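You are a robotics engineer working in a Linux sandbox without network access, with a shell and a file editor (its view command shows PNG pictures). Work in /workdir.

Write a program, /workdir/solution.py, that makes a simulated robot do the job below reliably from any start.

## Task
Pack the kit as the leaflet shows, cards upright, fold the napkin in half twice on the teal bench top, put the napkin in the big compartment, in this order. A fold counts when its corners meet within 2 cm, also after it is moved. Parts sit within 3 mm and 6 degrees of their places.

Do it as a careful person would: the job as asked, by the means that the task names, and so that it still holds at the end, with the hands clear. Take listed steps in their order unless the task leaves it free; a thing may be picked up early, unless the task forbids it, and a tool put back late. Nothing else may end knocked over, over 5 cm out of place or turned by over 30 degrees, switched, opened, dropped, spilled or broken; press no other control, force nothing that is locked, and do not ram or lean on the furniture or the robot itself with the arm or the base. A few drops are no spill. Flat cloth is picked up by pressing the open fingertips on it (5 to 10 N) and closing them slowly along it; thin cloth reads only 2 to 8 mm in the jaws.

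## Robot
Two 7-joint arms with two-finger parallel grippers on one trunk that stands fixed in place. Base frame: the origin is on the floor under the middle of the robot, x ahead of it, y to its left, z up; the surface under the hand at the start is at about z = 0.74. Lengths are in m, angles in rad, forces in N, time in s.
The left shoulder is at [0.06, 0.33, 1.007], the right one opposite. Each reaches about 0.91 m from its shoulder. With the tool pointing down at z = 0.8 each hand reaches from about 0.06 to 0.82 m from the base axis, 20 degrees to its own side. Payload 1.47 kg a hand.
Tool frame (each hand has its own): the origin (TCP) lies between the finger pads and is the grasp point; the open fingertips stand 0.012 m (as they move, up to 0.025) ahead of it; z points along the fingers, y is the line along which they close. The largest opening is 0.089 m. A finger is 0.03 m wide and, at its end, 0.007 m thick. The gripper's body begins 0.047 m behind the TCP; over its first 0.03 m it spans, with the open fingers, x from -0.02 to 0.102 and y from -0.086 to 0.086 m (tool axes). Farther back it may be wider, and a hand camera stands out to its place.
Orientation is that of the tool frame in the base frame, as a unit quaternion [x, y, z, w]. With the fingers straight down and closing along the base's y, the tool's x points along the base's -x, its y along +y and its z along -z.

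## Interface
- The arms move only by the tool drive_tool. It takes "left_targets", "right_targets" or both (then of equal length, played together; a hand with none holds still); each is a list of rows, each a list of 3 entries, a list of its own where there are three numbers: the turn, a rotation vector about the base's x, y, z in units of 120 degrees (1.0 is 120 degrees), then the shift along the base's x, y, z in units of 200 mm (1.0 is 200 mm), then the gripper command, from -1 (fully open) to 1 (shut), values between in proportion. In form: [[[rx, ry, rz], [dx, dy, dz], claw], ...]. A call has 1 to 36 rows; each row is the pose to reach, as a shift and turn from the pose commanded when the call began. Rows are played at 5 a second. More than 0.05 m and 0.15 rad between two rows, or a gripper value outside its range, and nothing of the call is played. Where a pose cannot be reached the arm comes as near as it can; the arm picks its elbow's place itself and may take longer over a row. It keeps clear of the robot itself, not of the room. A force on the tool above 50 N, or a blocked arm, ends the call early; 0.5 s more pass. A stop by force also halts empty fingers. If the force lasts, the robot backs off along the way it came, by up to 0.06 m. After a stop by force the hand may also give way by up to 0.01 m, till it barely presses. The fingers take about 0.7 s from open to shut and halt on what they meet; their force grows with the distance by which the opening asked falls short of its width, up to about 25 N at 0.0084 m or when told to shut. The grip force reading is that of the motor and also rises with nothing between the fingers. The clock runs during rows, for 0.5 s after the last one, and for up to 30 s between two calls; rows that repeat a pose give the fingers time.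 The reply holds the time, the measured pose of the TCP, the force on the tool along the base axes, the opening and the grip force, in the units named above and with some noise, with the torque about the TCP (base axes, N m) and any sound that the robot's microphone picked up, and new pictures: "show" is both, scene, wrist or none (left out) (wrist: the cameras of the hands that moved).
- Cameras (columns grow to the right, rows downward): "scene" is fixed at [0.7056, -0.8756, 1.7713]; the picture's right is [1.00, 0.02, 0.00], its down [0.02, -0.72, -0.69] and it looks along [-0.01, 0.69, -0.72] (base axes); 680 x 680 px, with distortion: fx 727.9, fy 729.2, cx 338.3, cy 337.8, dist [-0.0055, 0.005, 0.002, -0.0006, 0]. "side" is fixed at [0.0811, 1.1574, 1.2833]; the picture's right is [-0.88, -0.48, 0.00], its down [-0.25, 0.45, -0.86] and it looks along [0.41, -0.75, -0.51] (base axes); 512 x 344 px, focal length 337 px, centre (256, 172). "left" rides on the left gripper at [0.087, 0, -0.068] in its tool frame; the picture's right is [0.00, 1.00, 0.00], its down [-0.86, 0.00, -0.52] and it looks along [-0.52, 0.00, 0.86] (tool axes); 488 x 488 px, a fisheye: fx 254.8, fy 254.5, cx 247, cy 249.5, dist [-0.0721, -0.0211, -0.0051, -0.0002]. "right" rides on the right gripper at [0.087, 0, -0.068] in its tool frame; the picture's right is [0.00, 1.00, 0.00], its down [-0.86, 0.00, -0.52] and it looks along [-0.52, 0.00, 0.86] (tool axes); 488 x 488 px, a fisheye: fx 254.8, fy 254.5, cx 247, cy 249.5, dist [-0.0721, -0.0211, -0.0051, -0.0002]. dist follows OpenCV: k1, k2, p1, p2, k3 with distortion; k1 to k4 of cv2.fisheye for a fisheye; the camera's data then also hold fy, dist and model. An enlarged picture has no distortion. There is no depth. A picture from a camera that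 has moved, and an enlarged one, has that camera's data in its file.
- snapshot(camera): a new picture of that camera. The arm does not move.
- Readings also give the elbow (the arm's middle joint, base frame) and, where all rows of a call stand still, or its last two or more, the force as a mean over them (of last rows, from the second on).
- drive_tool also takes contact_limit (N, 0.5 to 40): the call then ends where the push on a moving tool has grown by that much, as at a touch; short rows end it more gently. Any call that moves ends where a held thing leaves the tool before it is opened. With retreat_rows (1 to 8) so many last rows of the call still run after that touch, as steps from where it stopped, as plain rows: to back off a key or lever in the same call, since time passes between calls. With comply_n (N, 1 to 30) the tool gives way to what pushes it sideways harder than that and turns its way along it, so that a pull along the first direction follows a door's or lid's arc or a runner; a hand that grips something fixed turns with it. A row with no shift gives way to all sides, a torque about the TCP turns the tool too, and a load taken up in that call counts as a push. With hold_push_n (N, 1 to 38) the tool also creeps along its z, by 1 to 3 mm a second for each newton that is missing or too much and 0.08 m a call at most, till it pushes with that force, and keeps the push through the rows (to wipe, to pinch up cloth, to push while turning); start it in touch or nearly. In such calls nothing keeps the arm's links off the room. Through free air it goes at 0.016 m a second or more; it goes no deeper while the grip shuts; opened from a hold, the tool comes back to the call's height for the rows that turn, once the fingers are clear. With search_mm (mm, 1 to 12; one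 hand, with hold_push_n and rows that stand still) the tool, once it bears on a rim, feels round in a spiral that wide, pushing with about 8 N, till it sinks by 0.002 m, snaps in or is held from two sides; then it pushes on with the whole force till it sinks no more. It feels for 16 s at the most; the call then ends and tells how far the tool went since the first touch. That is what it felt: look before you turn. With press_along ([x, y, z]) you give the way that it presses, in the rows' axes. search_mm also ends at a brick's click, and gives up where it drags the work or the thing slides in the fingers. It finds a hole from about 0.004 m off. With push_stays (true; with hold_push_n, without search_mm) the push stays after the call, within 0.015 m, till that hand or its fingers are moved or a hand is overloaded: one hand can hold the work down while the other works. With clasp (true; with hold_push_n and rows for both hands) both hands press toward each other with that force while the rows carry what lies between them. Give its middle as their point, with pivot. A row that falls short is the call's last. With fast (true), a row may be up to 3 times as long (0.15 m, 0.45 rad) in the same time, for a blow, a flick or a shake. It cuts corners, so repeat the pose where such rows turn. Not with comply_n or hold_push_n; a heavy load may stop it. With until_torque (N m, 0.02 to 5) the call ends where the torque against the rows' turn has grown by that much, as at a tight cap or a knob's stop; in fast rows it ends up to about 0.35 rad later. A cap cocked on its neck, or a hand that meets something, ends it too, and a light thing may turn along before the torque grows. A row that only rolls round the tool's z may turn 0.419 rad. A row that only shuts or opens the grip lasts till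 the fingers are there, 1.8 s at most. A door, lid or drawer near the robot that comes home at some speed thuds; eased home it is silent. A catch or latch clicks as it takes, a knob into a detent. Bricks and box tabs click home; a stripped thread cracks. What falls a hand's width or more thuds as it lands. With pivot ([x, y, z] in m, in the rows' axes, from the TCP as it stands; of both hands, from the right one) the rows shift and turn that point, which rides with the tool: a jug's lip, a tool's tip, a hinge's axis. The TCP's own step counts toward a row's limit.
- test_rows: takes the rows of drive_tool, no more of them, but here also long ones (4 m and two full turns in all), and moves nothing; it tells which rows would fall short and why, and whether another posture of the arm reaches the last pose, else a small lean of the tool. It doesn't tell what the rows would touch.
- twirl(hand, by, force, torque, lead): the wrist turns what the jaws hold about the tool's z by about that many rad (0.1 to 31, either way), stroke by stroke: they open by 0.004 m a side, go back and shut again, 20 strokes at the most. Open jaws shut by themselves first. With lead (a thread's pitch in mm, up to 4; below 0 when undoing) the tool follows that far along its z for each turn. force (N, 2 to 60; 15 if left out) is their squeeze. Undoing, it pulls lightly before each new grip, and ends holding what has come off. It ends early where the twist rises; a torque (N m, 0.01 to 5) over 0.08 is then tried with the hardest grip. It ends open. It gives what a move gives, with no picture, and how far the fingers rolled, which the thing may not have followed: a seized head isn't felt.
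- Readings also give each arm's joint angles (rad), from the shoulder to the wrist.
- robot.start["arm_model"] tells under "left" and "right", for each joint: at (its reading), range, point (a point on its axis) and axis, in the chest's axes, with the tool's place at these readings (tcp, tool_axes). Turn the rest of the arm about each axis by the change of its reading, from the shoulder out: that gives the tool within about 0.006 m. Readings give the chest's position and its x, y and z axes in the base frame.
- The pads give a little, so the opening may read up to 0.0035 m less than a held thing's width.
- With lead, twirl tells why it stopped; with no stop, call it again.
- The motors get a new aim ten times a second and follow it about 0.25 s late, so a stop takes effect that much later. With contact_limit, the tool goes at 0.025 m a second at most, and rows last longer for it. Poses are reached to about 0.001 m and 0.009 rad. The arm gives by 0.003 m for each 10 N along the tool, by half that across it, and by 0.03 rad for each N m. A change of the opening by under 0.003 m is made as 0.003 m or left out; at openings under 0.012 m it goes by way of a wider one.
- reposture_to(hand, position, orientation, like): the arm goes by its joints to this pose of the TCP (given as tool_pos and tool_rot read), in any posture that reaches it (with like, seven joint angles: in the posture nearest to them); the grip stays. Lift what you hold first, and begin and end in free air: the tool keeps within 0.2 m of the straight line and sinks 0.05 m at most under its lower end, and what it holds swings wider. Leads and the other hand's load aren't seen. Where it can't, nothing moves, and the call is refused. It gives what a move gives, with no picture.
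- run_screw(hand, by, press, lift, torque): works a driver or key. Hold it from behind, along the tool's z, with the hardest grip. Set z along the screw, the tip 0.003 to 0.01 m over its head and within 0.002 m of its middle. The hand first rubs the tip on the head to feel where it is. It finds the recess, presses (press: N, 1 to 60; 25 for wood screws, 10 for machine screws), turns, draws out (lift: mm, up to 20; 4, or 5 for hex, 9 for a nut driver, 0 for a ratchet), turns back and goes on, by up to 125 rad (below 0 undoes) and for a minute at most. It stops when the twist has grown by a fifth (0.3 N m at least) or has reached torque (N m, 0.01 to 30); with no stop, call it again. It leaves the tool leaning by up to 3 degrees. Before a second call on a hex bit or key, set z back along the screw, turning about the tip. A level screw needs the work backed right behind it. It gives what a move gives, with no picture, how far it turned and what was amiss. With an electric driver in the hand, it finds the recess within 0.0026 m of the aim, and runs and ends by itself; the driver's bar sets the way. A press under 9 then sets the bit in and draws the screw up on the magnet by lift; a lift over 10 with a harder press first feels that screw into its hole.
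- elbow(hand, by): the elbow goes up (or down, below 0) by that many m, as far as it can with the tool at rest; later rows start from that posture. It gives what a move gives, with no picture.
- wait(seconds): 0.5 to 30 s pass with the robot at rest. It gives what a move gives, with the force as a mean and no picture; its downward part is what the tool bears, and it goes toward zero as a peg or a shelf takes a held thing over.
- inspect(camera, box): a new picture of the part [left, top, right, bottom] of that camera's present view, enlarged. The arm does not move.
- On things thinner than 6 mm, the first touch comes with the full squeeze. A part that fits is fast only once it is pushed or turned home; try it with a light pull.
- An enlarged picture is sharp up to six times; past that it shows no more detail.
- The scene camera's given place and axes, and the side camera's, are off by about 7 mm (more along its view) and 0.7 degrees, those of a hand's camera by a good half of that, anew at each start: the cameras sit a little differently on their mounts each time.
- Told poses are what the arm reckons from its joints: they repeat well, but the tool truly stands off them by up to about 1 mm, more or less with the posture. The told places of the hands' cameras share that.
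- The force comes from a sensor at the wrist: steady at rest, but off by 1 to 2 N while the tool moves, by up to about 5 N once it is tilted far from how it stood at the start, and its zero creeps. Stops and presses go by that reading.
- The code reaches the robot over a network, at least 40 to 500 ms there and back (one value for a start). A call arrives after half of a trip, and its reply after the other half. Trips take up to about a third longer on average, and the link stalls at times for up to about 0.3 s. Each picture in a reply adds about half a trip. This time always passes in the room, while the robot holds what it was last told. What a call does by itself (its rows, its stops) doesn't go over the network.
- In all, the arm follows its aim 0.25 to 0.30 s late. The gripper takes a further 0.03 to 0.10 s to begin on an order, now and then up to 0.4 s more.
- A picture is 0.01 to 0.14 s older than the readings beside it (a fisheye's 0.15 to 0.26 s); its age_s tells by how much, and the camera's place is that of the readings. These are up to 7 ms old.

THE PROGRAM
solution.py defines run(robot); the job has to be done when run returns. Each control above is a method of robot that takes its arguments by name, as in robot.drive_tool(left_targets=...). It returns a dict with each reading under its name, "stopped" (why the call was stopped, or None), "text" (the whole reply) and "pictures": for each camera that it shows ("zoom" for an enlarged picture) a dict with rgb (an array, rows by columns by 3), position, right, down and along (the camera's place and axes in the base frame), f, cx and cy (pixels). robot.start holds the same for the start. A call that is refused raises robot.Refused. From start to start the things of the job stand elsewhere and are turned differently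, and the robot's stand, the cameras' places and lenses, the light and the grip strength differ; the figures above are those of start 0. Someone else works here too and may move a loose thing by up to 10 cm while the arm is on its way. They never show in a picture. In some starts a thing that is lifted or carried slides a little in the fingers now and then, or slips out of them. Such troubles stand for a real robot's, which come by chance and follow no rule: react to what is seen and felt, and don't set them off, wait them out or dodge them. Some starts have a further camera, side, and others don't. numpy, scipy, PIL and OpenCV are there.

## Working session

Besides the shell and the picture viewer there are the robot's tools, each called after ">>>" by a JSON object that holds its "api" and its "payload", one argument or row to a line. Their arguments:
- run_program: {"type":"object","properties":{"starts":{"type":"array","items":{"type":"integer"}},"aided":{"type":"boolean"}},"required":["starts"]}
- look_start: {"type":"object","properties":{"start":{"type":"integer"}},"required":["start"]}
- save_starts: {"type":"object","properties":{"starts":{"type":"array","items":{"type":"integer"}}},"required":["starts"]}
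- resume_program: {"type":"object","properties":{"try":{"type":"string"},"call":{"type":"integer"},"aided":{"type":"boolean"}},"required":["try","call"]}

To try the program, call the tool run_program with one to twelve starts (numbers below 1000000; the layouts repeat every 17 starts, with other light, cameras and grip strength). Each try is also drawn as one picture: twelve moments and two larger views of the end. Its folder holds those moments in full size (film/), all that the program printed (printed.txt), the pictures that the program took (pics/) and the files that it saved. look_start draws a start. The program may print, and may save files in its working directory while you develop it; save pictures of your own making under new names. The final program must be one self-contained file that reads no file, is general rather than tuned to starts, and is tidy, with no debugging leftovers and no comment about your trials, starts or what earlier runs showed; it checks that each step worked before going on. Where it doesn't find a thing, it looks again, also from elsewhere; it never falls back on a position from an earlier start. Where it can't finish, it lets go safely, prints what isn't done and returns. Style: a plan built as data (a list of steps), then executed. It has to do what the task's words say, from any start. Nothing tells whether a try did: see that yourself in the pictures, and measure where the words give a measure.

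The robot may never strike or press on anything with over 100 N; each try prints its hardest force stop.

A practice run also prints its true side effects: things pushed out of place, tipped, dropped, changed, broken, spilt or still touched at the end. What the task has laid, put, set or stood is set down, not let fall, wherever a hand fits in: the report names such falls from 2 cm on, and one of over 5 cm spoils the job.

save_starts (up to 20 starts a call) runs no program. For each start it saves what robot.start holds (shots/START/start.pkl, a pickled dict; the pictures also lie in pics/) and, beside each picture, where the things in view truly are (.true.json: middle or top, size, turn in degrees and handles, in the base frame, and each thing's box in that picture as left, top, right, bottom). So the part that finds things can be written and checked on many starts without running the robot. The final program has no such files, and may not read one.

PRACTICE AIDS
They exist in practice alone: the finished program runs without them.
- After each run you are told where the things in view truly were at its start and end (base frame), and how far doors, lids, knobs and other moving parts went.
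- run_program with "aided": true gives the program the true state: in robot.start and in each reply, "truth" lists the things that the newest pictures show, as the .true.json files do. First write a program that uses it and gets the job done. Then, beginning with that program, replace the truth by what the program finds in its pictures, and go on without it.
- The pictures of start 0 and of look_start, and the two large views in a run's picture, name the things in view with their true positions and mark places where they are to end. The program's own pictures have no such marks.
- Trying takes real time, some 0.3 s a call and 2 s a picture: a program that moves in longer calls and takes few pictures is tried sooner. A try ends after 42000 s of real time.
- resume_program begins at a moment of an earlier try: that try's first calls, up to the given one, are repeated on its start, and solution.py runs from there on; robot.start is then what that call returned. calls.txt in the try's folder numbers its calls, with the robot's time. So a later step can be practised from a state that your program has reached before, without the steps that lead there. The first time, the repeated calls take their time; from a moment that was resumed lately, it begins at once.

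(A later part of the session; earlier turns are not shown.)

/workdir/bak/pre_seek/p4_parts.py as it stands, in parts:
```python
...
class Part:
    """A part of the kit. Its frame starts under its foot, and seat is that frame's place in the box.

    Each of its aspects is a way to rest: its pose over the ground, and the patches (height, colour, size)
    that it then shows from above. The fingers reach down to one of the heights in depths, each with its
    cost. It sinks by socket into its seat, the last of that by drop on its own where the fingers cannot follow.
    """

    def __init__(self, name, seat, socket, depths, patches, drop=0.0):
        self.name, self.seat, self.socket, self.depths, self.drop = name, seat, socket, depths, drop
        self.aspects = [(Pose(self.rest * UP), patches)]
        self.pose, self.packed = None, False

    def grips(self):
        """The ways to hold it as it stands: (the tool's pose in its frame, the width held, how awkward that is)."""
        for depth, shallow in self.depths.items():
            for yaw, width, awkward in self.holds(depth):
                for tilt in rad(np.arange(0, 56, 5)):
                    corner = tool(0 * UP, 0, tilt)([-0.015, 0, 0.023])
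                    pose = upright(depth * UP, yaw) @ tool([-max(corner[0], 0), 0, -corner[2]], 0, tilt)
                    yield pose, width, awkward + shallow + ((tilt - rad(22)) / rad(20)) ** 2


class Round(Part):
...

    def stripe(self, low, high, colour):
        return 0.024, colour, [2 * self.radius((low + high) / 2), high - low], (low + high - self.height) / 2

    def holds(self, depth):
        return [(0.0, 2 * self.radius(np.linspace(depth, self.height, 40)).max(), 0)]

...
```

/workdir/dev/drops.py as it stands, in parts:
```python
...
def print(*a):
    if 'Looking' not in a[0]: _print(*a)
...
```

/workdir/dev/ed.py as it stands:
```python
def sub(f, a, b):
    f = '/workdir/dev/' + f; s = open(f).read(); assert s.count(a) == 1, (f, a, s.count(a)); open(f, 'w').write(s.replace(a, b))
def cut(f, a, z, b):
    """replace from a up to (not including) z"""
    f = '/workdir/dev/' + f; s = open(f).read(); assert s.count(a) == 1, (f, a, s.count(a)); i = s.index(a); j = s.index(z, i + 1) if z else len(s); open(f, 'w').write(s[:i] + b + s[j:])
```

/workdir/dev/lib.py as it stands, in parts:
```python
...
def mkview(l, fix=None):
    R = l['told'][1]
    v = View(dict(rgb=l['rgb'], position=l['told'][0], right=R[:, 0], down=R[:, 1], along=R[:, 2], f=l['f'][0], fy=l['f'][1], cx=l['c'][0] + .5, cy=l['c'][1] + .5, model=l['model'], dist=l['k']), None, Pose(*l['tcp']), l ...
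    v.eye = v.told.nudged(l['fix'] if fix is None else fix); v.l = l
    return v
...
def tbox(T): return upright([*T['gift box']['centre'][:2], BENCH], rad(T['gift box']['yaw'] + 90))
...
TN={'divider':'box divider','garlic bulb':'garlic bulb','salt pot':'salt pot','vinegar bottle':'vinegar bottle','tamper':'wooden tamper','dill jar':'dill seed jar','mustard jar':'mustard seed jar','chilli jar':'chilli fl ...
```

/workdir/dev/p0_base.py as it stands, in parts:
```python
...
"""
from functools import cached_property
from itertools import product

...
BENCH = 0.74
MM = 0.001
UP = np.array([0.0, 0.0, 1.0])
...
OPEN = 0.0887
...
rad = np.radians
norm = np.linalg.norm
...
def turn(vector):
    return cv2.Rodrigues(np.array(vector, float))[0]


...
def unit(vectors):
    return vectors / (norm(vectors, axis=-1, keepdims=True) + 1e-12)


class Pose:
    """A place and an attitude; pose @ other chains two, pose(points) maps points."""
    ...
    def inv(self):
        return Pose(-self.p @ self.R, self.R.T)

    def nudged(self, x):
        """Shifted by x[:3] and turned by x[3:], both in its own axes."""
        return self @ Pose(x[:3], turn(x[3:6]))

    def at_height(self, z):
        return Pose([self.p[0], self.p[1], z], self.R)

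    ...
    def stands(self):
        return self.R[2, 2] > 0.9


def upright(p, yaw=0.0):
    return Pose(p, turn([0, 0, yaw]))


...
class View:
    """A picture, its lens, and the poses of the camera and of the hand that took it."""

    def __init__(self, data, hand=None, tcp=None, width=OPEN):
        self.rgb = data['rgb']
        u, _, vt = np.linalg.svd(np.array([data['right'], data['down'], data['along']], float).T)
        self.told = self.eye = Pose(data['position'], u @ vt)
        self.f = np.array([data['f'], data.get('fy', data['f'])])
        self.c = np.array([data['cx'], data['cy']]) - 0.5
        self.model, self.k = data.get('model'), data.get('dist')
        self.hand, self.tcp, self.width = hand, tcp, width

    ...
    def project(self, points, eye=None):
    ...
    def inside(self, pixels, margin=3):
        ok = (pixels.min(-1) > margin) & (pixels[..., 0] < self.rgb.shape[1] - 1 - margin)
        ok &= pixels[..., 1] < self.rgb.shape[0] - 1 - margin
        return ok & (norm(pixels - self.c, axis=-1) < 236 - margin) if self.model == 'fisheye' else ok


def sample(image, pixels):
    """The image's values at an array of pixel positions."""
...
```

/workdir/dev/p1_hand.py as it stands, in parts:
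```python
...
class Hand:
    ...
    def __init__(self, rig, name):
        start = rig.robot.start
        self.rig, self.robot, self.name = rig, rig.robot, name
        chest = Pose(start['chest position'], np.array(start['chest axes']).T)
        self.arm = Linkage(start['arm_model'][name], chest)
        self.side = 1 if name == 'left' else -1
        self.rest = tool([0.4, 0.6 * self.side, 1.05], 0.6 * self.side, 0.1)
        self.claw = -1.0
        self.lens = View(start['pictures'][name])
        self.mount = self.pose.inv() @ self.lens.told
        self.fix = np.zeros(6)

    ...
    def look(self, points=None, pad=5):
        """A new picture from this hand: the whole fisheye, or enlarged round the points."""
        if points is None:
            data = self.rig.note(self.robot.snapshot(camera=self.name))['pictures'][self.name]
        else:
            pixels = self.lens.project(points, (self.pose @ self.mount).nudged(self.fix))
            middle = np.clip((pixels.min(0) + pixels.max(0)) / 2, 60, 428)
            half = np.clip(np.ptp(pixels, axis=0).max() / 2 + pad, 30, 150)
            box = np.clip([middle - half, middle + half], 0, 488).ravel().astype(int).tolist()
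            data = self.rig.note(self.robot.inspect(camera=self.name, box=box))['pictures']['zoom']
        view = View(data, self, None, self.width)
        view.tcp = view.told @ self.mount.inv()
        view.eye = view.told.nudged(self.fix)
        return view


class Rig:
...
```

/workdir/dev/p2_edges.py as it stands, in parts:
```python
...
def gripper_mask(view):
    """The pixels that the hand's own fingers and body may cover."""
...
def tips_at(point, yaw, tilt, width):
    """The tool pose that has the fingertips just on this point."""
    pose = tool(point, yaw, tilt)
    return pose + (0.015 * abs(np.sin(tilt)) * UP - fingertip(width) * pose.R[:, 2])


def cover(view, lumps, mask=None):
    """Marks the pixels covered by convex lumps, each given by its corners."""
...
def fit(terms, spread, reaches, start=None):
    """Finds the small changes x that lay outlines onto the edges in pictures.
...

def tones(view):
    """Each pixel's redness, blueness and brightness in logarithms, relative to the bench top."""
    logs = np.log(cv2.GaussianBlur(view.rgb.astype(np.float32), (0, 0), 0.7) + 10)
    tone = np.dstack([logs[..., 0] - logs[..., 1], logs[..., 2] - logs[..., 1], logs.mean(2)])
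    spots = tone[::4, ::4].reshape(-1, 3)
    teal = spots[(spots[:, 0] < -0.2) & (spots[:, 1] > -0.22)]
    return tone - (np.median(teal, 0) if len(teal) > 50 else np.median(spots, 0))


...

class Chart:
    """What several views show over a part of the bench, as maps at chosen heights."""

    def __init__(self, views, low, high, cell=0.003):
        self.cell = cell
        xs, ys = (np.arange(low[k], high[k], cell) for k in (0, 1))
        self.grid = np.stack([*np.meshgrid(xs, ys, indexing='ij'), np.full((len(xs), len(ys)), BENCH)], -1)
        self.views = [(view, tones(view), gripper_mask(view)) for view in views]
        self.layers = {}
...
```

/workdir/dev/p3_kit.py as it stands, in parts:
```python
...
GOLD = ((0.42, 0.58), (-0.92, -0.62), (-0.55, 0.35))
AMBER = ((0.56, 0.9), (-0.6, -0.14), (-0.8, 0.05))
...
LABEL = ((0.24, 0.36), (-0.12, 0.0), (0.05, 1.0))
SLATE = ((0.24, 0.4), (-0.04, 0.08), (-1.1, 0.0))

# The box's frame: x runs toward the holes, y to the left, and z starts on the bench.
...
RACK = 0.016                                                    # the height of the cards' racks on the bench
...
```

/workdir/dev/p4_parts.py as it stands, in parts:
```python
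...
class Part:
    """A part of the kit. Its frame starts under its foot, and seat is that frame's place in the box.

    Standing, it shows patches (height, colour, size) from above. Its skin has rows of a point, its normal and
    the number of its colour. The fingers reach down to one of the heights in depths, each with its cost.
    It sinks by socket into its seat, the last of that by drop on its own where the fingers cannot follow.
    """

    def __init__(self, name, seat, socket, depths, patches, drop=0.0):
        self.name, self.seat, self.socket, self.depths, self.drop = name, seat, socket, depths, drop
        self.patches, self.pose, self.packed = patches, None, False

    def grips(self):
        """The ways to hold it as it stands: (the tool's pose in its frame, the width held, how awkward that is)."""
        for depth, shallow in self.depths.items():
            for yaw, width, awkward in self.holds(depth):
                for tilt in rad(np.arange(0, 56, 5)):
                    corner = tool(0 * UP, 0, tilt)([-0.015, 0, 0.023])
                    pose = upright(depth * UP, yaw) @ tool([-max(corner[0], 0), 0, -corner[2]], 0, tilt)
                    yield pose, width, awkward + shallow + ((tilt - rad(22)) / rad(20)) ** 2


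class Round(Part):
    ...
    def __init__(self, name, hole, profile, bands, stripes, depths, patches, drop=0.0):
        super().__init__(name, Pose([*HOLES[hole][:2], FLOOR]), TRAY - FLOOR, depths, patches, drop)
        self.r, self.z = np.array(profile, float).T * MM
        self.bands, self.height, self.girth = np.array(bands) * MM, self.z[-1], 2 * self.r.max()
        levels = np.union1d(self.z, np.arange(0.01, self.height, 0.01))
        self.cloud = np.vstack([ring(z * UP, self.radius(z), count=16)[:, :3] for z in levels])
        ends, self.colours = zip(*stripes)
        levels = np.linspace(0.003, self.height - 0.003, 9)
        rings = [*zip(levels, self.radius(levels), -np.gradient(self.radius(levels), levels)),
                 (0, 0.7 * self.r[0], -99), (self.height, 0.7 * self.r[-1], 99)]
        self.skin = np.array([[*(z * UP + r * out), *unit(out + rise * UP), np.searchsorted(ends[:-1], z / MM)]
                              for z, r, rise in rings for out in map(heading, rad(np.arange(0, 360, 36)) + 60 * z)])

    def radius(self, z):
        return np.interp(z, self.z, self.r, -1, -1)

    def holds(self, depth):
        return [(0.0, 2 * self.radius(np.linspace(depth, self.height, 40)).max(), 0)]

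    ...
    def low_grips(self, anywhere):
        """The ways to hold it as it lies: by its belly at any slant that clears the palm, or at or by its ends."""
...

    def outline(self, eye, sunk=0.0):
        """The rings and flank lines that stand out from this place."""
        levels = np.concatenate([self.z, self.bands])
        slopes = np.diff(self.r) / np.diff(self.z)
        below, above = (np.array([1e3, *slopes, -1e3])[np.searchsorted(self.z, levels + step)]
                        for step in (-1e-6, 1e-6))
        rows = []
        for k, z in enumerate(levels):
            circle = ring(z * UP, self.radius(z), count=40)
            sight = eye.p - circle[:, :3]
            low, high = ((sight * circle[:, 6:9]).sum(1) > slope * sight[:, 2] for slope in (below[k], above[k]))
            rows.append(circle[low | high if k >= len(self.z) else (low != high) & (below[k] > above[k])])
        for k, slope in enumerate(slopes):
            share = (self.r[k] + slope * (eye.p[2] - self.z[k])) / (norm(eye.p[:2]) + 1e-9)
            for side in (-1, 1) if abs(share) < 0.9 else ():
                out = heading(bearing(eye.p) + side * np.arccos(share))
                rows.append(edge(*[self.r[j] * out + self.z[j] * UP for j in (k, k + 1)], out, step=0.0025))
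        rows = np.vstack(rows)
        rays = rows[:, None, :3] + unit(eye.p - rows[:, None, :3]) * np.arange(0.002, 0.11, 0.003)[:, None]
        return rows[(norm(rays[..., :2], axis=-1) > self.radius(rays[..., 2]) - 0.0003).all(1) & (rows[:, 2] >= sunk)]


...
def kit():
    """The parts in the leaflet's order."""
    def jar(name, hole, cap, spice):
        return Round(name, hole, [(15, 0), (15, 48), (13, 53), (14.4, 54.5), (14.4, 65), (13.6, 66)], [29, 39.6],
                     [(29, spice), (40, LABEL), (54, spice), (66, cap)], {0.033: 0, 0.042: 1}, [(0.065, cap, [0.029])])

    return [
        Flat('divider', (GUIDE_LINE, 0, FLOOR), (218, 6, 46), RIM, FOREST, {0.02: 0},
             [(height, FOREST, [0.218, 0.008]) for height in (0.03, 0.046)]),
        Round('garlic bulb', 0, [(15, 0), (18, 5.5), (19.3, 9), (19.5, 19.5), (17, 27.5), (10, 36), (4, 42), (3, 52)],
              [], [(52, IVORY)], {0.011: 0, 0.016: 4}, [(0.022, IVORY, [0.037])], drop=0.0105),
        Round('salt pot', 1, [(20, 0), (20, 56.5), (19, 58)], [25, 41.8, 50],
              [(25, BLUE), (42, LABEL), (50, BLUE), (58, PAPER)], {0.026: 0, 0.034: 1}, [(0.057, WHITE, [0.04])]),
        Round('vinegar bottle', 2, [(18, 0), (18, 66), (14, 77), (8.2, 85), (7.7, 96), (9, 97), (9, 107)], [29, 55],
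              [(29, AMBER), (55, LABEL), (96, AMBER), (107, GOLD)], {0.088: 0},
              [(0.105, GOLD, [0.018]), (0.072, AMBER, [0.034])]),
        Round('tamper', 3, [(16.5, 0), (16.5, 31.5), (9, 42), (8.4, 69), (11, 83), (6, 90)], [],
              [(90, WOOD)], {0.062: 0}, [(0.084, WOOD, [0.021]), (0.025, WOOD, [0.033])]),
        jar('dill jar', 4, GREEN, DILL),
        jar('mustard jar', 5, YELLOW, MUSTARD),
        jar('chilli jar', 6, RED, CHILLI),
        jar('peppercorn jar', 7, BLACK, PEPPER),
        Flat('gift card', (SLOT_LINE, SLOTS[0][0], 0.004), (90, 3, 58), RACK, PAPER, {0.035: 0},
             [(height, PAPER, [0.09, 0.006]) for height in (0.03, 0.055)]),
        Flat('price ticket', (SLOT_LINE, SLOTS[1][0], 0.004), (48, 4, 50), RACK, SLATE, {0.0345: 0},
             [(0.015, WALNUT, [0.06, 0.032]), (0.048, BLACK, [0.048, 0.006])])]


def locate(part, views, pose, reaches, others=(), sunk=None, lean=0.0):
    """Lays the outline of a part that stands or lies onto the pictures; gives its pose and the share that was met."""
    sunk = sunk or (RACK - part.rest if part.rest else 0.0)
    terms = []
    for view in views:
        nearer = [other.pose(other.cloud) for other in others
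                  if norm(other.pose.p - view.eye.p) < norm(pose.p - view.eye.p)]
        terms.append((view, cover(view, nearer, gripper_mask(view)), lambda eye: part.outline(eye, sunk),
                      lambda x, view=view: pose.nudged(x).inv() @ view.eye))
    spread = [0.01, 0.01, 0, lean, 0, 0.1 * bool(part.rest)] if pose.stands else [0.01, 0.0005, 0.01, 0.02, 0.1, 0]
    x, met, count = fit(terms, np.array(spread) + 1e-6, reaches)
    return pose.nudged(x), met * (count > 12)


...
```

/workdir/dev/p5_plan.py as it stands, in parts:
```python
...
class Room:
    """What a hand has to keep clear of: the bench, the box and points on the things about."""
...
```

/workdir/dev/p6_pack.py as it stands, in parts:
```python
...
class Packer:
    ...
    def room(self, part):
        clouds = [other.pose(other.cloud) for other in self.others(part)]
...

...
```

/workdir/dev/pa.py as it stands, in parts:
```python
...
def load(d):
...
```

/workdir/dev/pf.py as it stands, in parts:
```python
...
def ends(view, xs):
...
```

View /tmp/m1.png

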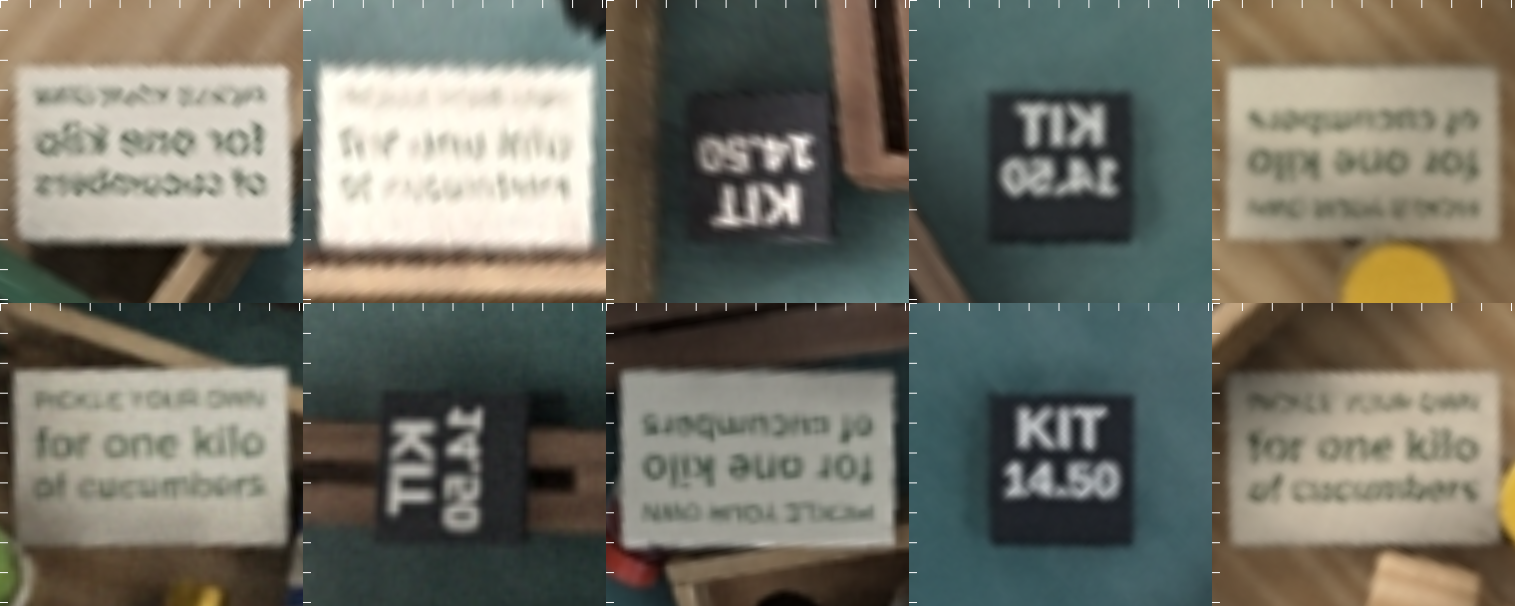

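```bash
cd /workdir/dev && python3 - <<'E'
from ed import *
sub('p0_base.py', 'from functools import cached_property\n', 'from functools import cached_property, lru_cache\n')
sub('p0_base.py', 'return self.R[2, 2] > 0.9\n', 'return self.R[2, 2] > 0.99\n')
sub('p1_hand.py', '''        view.eye = view.told.nudged(self.fix)
        return view
''', '''        view.eye = view.told.nudged(self.fix)
        self.wide = view.wide = view if points is None else self.wide
        return view
''')
sub('p1_hand.py', '''        self.lens = View(start['pictures'][name])
        self.mount = self.pose.inv() @ self.lens.told
''', '''        self.wide = View(start['pictures'][name])
        self.mount = self.pose.inv() @ self.wide.told
''')
sub('p1_hand.py', 'self.lens.project(', 'self.wide.project(')
sub('p0_base.py', '''    """A picture, its lens, and the poses of the camera and of the hand that took it."""
''', '''    """A picture, its lens, the poses of the camera and of the hand, and that camera's latest whole picture."""
''')
sub('p0_base.py', '''    def __init__(self, data, hand=None, tcp=None, width=OPEN):''', '''    def __init__(self, data, width=OPEN):''')
sub('p0_base.py', 'self.hand, self.tcp, self.width = hand, tcp, width', 'self.tcp, self.width, self.wide = None, width, self')
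sub('p1_hand.py', 'View(data, self, None, self.width)', 'View(data, self.width)')
sub('lib.py', "None, Pose(*l['tcp']), l['width'])", "l['width']); v.tcp = Pose(*l['tcp'])")
cut('p2_edges.py', 'def tones(view):', 'class Chart:', '''def raw_tones(view):
    logs = np.log(cv2.GaussianBlur(view.rgb.astype(np.float32), (0, 0), 0.7) + 10)
    return np.dstack([logs[..., 0] - logs[..., 1], logs[..., 2] - logs[..., 1], logs.mean(2)])


@lru_cache(maxsize=12)
def tones(view):
    """Each pixel's redness, blueness and brightness in logarithms, relative to the bench top."""
    spots = raw_tones(view.wide)[::4, ::4].reshape(-1, 3)
    teal = spots[(spots[:, 0] < -0.2) & (spots[:, 1] > -0.22)]
    return raw_tones(view) - (np.median(teal, 0) if len(teal) > 50 else np.median(spots, 0))


def likeness(tone, colour):
    """From 0 to 1, how well the tones agree with a colour given as ranges."""
    low, high = np.moveaxis(colour, -1, 0)
    return np.exp(-((np.maximum(0, np.maximum(low - tone, tone - high)) / [0.07, 0.07, 0.14]) ** 2).sum(-1))


''')
sub('p3_kit.py', "SLATE = ((0.24, 0.4), (-0.04, 0.08), (-1.1, 0.0))\n", "SLATE = ((0.24, 0.4), (-0.04, 0.08), (-1.1, 0.15))\nMALT = ((0.64, 0.9), (-0.3, -0.04), (-1.1, 0.1))\n")
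sub('p4_parts.py', "[(29, AMBER), (55, LABEL), (96, AMBER), (107, GOLD)]", "[(29, MALT), (55, LABEL), (96, MALT), (107, GOLD)]")
cut('p4_parts.py', '    Standing, it shows patches', '    def __init__(self, name, seat', '''    Each of its aspects is a way to rest: its pose over the ground, and the patches (height, colour, size)
    that it then shows from above. Its skin has rows of a point, its normal and the number of its colour.
    The fingers reach down to one of the heights in depths, each with its cost. It sinks by socket into its
    seat, the last of that by drop on its own where the fingers cannot follow.
    """

''')
sub('p4_parts.py', '''        self.patches, self.pose, self.packed = patches, None, False
''', '''        self.aspects = [(Pose(self.rest * UP), patches)]
        self.pose, self.packed = None, False

    def middle(self, pose=None):
        return (pose or self.pose)(self.height / 2 * UP)
''')
sub('p4_parts.py', '''        ends, self.colours = zip(*stripes)
''', '''        ends, self.colours = np.array([end for end, _ in stripes]) * MM, [colour for _, colour in stripes]
        self.fallen = Pose([0, -self.height / 2, self.girth / 2], turn([-np.pi / 2, 0, 0]))
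        self.aspects.append((self.fallen, list(map(self.stripe, [0, *ends], ends, self.colours))))
''')
sub('p4_parts.py', 'np.searchsorted(ends[:-1], z / MM)', 'np.searchsorted(ends[:-1], z)')
sub('p4_parts.py', '''    def holds(self, depth):
''', '''    def stripe(self, low, high, colour):
        return 0.024, colour, [2 * self.radius((low + high) / 2), high - low], (low + high - self.height) / 2

    def holds(self, depth):
''')
sub('p4_parts.py', '''    def outline(self, eye, sunk=0.0):
        """The edges between''', '''    def low_grips(self):
        """The ways to hold it by two edges as it lies, with the fingertips about level with its lower face."""
        spans = [(0, self.height, self.length)] + [(np.pi / 2, self.length, self.height)] * (self.length < 0.07)
        for (yaw, width, other), face, end in product(spans, (-1, 1), (0, np.pi)):
            lying = Pose(self.height / 2 * UP, turn([face * np.pi / 2, 0, 0])) @ upright(0 * UP, yaw + end)
            for share, tilt, (beyond, shallow) in product((0, -0.17, 0.17, -0.3, 0.3), rad([15, 22, 30, -15, -22, -30]),
                                                          ((0.003, 0), (-0.0003, 2), (-0.002, 5))):
                pose = lying @ tips_at([share * other, 0, -self.thickness / 2 - beyond], 0, tilt, width)
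                yield pose, width, 10 * abs(share) + (tilt / rad(12)) ** 2 + shallow

    def right_way_up(self, views, pose):
        """The pose turned in its plane so that the foot is the edge with no print along it."""
        def busy(pose):
            return sample(tones(view)[..., 2], view.project(pose(margin))).std(1).mean()

        view = max(views, key=lambda view: abs(unit(view.eye.p - pose.p) @ pose.R[:, 1]))
        margin = np.array([[[x * self.length, 0, z] for x in np.linspace(-0.3, 0.3, 60)] for z in (0.008, 0.01, 0.012)])
        middle, steps = Pose(self.height / 2 * UP), 4 if self.length < 0.07 else 2
        return min((pose @ middle.nudged([0, 0, 0, 0, 2 * np.pi * k / steps, 0]) @ middle.inv() for k in range(steps)),
                   key=busy)

    def outline(self, eye, sunk=0.0):
        """The edges between''')
cut('p4_parts.py', 'def locate(', None, '''# ---------------------------------------------------------------- finding the parts

def hidden_from(view, place, others):
    """The pixels where the hand or a part that is nearer than this place may be in the way."""
    nearer = [other for other in others if norm(other.pose.p - view.eye.p) < norm(place - view.eye.p)]
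    return cover(view, [other.pose(other.cloud) for other in nearer], gripper_mask(view))


def locate(part, views, pose, reaches, others=(), sunk=None, lean=0.0):
    """Lays the part's outline onto the pictures; gives its pose and the share that was met."""
    sunk = sunk or (RACK - part.rest if part.rest and pose.stands else 0.0)
    terms = [(view, hidden_from(view, pose.p, others), lambda eye: part.outline(eye, sunk),
              lambda x, view=view: pose.nudged(x).inv() @ view.eye) for view in views]
    spread = [0.01, 0.01, 0, lean, 0] if pose.stands else [0.005, 0.005, 0.005, 0.12, 0.12]
    x, met, count = fit(terms, np.array([*spread, 0.1 * bool(part.rest)]) + 1e-6, reaches)
    return pose.nudged(x), met * (count > 12)


def locate_near(part, views, pose, reaches, others=(), lean=0.0):
    """The same, tried again from starts that are turned and shifted, and end for end if a container lies."""
    results = []
    for start in [pose] if pose.stands or part.rest else [pose, pose.nudged([0, 0, part.height, 0, np.pi, 0])]:
        best = locate(part, views, start, reaches, others, lean=lean)
        for axis, step in ([(5, 0.1)] * bool(part.rest) + [(1, 0.004)] if pose.stands else [(2, 0.003)]) + [(0, 0.005)]:
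            middle = best[0]
            for k in (-1, 1, -2, 2, -3, 3):
                if best[1] < (0.8 if pose.stands and not part.rest else 0.98):
                    found = locate(part, views, middle.nudged(k * step * np.eye(6)[axis]), reaches, others, lean=lean)
                    best = found if found[1] > best[1] + 0.02 else best
        results.append(best)
    return max(results, key=lambda found: found[1])


def colouring(part, views, poses, others=(), sunk=0.0):
    """From 0 to 1 for each pose, how well the pictures show the part's colours there, and a change round its outline."""
    skin, sums = part.skin[part.skin[:, 2] >= sunk], 0
    points, normals = np.array([(pose(skin[:, :3]), skin[:, 3:6] @ pose.R.T) for pose in poses]).swapaxes(0, 1)
    colours = np.array(part.colours)[skin[:, 6].astype(int)]
    for view in views:
        hidden, facing = hidden_from(view, poses[0].p, others), (unit(view.eye.p - points) * normals).sum(-1)
        on, off = view.project([points, points + 0.005 * normals])
        own, beyond, within = sample(tones(view), np.array([on, off, 1.8 * on - 0.8 * off]))
        seen, free = (view.inside(pixels) & (sample(hidden, pixels) == 0) for pixels in (on, off))
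        alike = 0.7 * np.exp(-(((beyond - within) / [0.08, 0.08, 0.3]) ** 2).sum(-1)) + 0.3 * likeness(beyond, colours)
        front, rim = np.maximum(facing - 0.2, 0), free & (abs(facing) < 0.35)
        sums += np.sum([front * seen * likeness(own, colours), front * (0.75 * seen + 0.25), rim * (1 - alike), rim], -1)
    return sums[0] / (sums[1] + 1) * sums[2] / (sums[3] + 1)


def grope(part, views, middle, others, seed=0):
    """The pose about this middle, in whatever attitude, at which the part's colours are met best."""
    random = np.random.default_rng(seed)
    middles, turns = random.normal(middle, 0.01, (400, 3)), Rotation.from_quat(random.normal(size=(400, 4)))
    for scale in np.geomspace(1, 0.15, 9):
        poses = [Pose(p - part.height / 2 * R[:, 2], R) for p, R in zip(middles, turns.as_matrix())]
        buried = np.maximum(0, [BENCH - pose(part.cloud)[:, 2].min() for pose in poses])
        best = np.tile(np.argsort(20 * buried - colouring(part, views, poses, others))[:12], 10)
        steps = random.normal(0, scale, (120, 6)) * (np.arange(120) >= 12)[:, None]
        middles, turns = middles[best] + 0.005 * steps[:, :3], Rotation.from_rotvec(0.25 * steps[:, 3:]) * turns[best]
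    return poses[best[0]]


def levelled(part, pose, room):
    """The pose made exactly upright or flat if it nearly is, and then set on the ground if it nearly is."""
    middle = part.middle(pose)
    axis = pose.R[:, 2] if pose.stands or not part.rest else pose.R[:, 1] * np.sign(pose.R[2, 1])
    if axis[2] > (0.99 if pose.stands else 0.997):
        pose = Pose(middle, turn(np.cross(axis, UP))) @ (pose + -middle)
    above = pose(part.cloud)[:, 2].min() - room.ground(middle) - part.rest * pose.stands
    return pose + -above * UP * (-0.005 < above < 0.002)


def rate(part, views, pose, others):
    """Fits the part from a rough pose; gives how well its outline and colours are then met, from 0 to 2, and the pose."""
    pose, met = locate(part, views, pose, (0.005, 0.003, 0.002), others)
    return met + colouring(part, views, [pose], others, RACK * bool(part.rest and pose.stands))[0], pose


def spot_parts(parts, views, room, lost):
    """Finds the unpacked parts by colour and outline, and gives those not found.

    Once a part has been lost, the others may have been knocked over, and it may itself rest in any attitude.
    """
    def nearest(place):
        return sorted(views, key=lambda view: norm(view.eye.p - place))[:4]

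    chart = Chart(views, (0.2, room.box.p[1] - 0.56), (1.02, room.box.p[1] + 0.15))
    missing, packed = ([part for part in parts if part.packed == state] for state in (False, True))
    ground, starts = room.ground(chart.grid), []
    for part in missing:
        starts += [(part, spot.at_height(room.ground(spot.p)) @ rest)
                   for rest, patches in part.aspects[:2 if lost else 1]
                   for spot, colour in chart.guesses(patches, 3, ground < BENCH + 0.01) if colour > 0.1]
    for height in (0.006, 0.025, 0.045) if lost else ():
        starts += [(lost, grope(lost, nearest(spot.p), spot.p + height * UP, packed))
                   for spot, colour in chart.guesses([(height, lost.colours[0], [lost.girth])], 3, ground > 0)
                   if colour > 0.05]
    guesses, taken = [(*rate(part, nearest(pose.p), pose, packed), part) for part, pose in starts], list(packed)
    for score, pose, part in sorted(guesses, key=lambda guess: -guess[0]):
        if part in missing and score > 0.7 and all(norm(part.middle(pose) - other.middle()) > 0.025 for other in taken):
            part.pose = levelled(part, locate_near(part, nearest(pose.p), pose, (0.004, 0.003, 0.002), packed)[0], room)
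            missing.remove(part)
            taken.append(part)
    spot_parts.guesses = guesses  # dev
    return missing
''')
sub('p4_parts.py', ", 3, ground > 0)\n                   if colour > 0.05]", ", 3) if colour > 0.05]")
E
grep -n "\.lens\|view\.hand" p*_*.py dbg.py full.py; cat > tfirst.py <<'E'
from lib import *
import multiprocessing as mp
cv2.setNumThreads(1)
def one(d):
    L = pickle.load(open(d + '/log00.pkl', 'rb')); ls = [l for l in L if l['tag'] == 'survey'][:4]; T = {}
    for m in L[:18]: T.update({t['name']: t for t in (m['truth']['things'] if isinstance(m['truth'], dict) else m['truth'])})
    K = kit(); miss = spot_parts(K, [mkview(l) for l in ls], Room(tbox(T), None), None); out = []
    for p in K:
        c = np.array(T[TN[p.name]]['centre']); G = [(s, norm(p.middle(q) - c) < 0.015) for s, q, r in spot_parts.guesses if r is p]
        out.append((p.name, d[-12:], p.pose and norm(p.middle() - c), max([s for s, ok in G if ok], default=0), max([s for s, ok in G if not ok], default=0)))
    return out
if __name__ == '__main__':
    with mp.Pool() as P: R = sum(P.map(one, sum([sorted(glob.glob(f'/workdir/runs/{r}_start*')) for r in ('089', '091', '093', '094', '100', '101')], []), 1), [])
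    for n in TN:
        r = [x for x in R if x[0] == n]; print(n[:8], 'true', np.sort([x[3] for x in r])[[0, 1, 2, 20]], 'false', np.sort([x[4] for x in r])[-3:], [(x[1], x[2] and round(x[2], 3)) for x in r if x[2] is None or x[2] > 0.006])
E
export OMP_NUM_THREADS=1 OPENBLAS_NUM_THREADS=1; time timeout 570 python3 tfirst.py
```

```text
divider true [1.05 1.21 1.24 1.42] false [1.22 1.23 1.24] []
garlic b true [1.2  1.21 1.38 1.6 ] false [0.73 0.76 0.8 ] []
salt pot true [1.15 1.2  1.23 1.48] false [0.54 0.54 0.56] []
vinegar  true [0.83 0.91 0.93 1.2 ] false [0.38 0.43 0.44] []
tamper true [1.15 1.17 1.17 1.42] false [0.61 0.62 0.64] []
dill jar true [0.93 0.98 1.09 1.28] false [0.48 0.5  0.5 ] []
mustard  true [0.96 1.   1.   1.34] false [0.42 0.43 0.46] []
chilli j true [1.03 1.05 1.1  1.32] false [0.71 0.74 0.78] []
pepperco true [0.99 1.01 1.01 1.19] false [0.56 0.56 0.61] []
gift car true [1.12 1.13 1.16 1.35] false [1.02 1.03 1.1 ] []
price ti true [0.88 0.95 0.97 1.18] false [0.73 0.8  0.8 ] []
real	5m19.598s
user	10m10.813s
sys	0m2.346s
```

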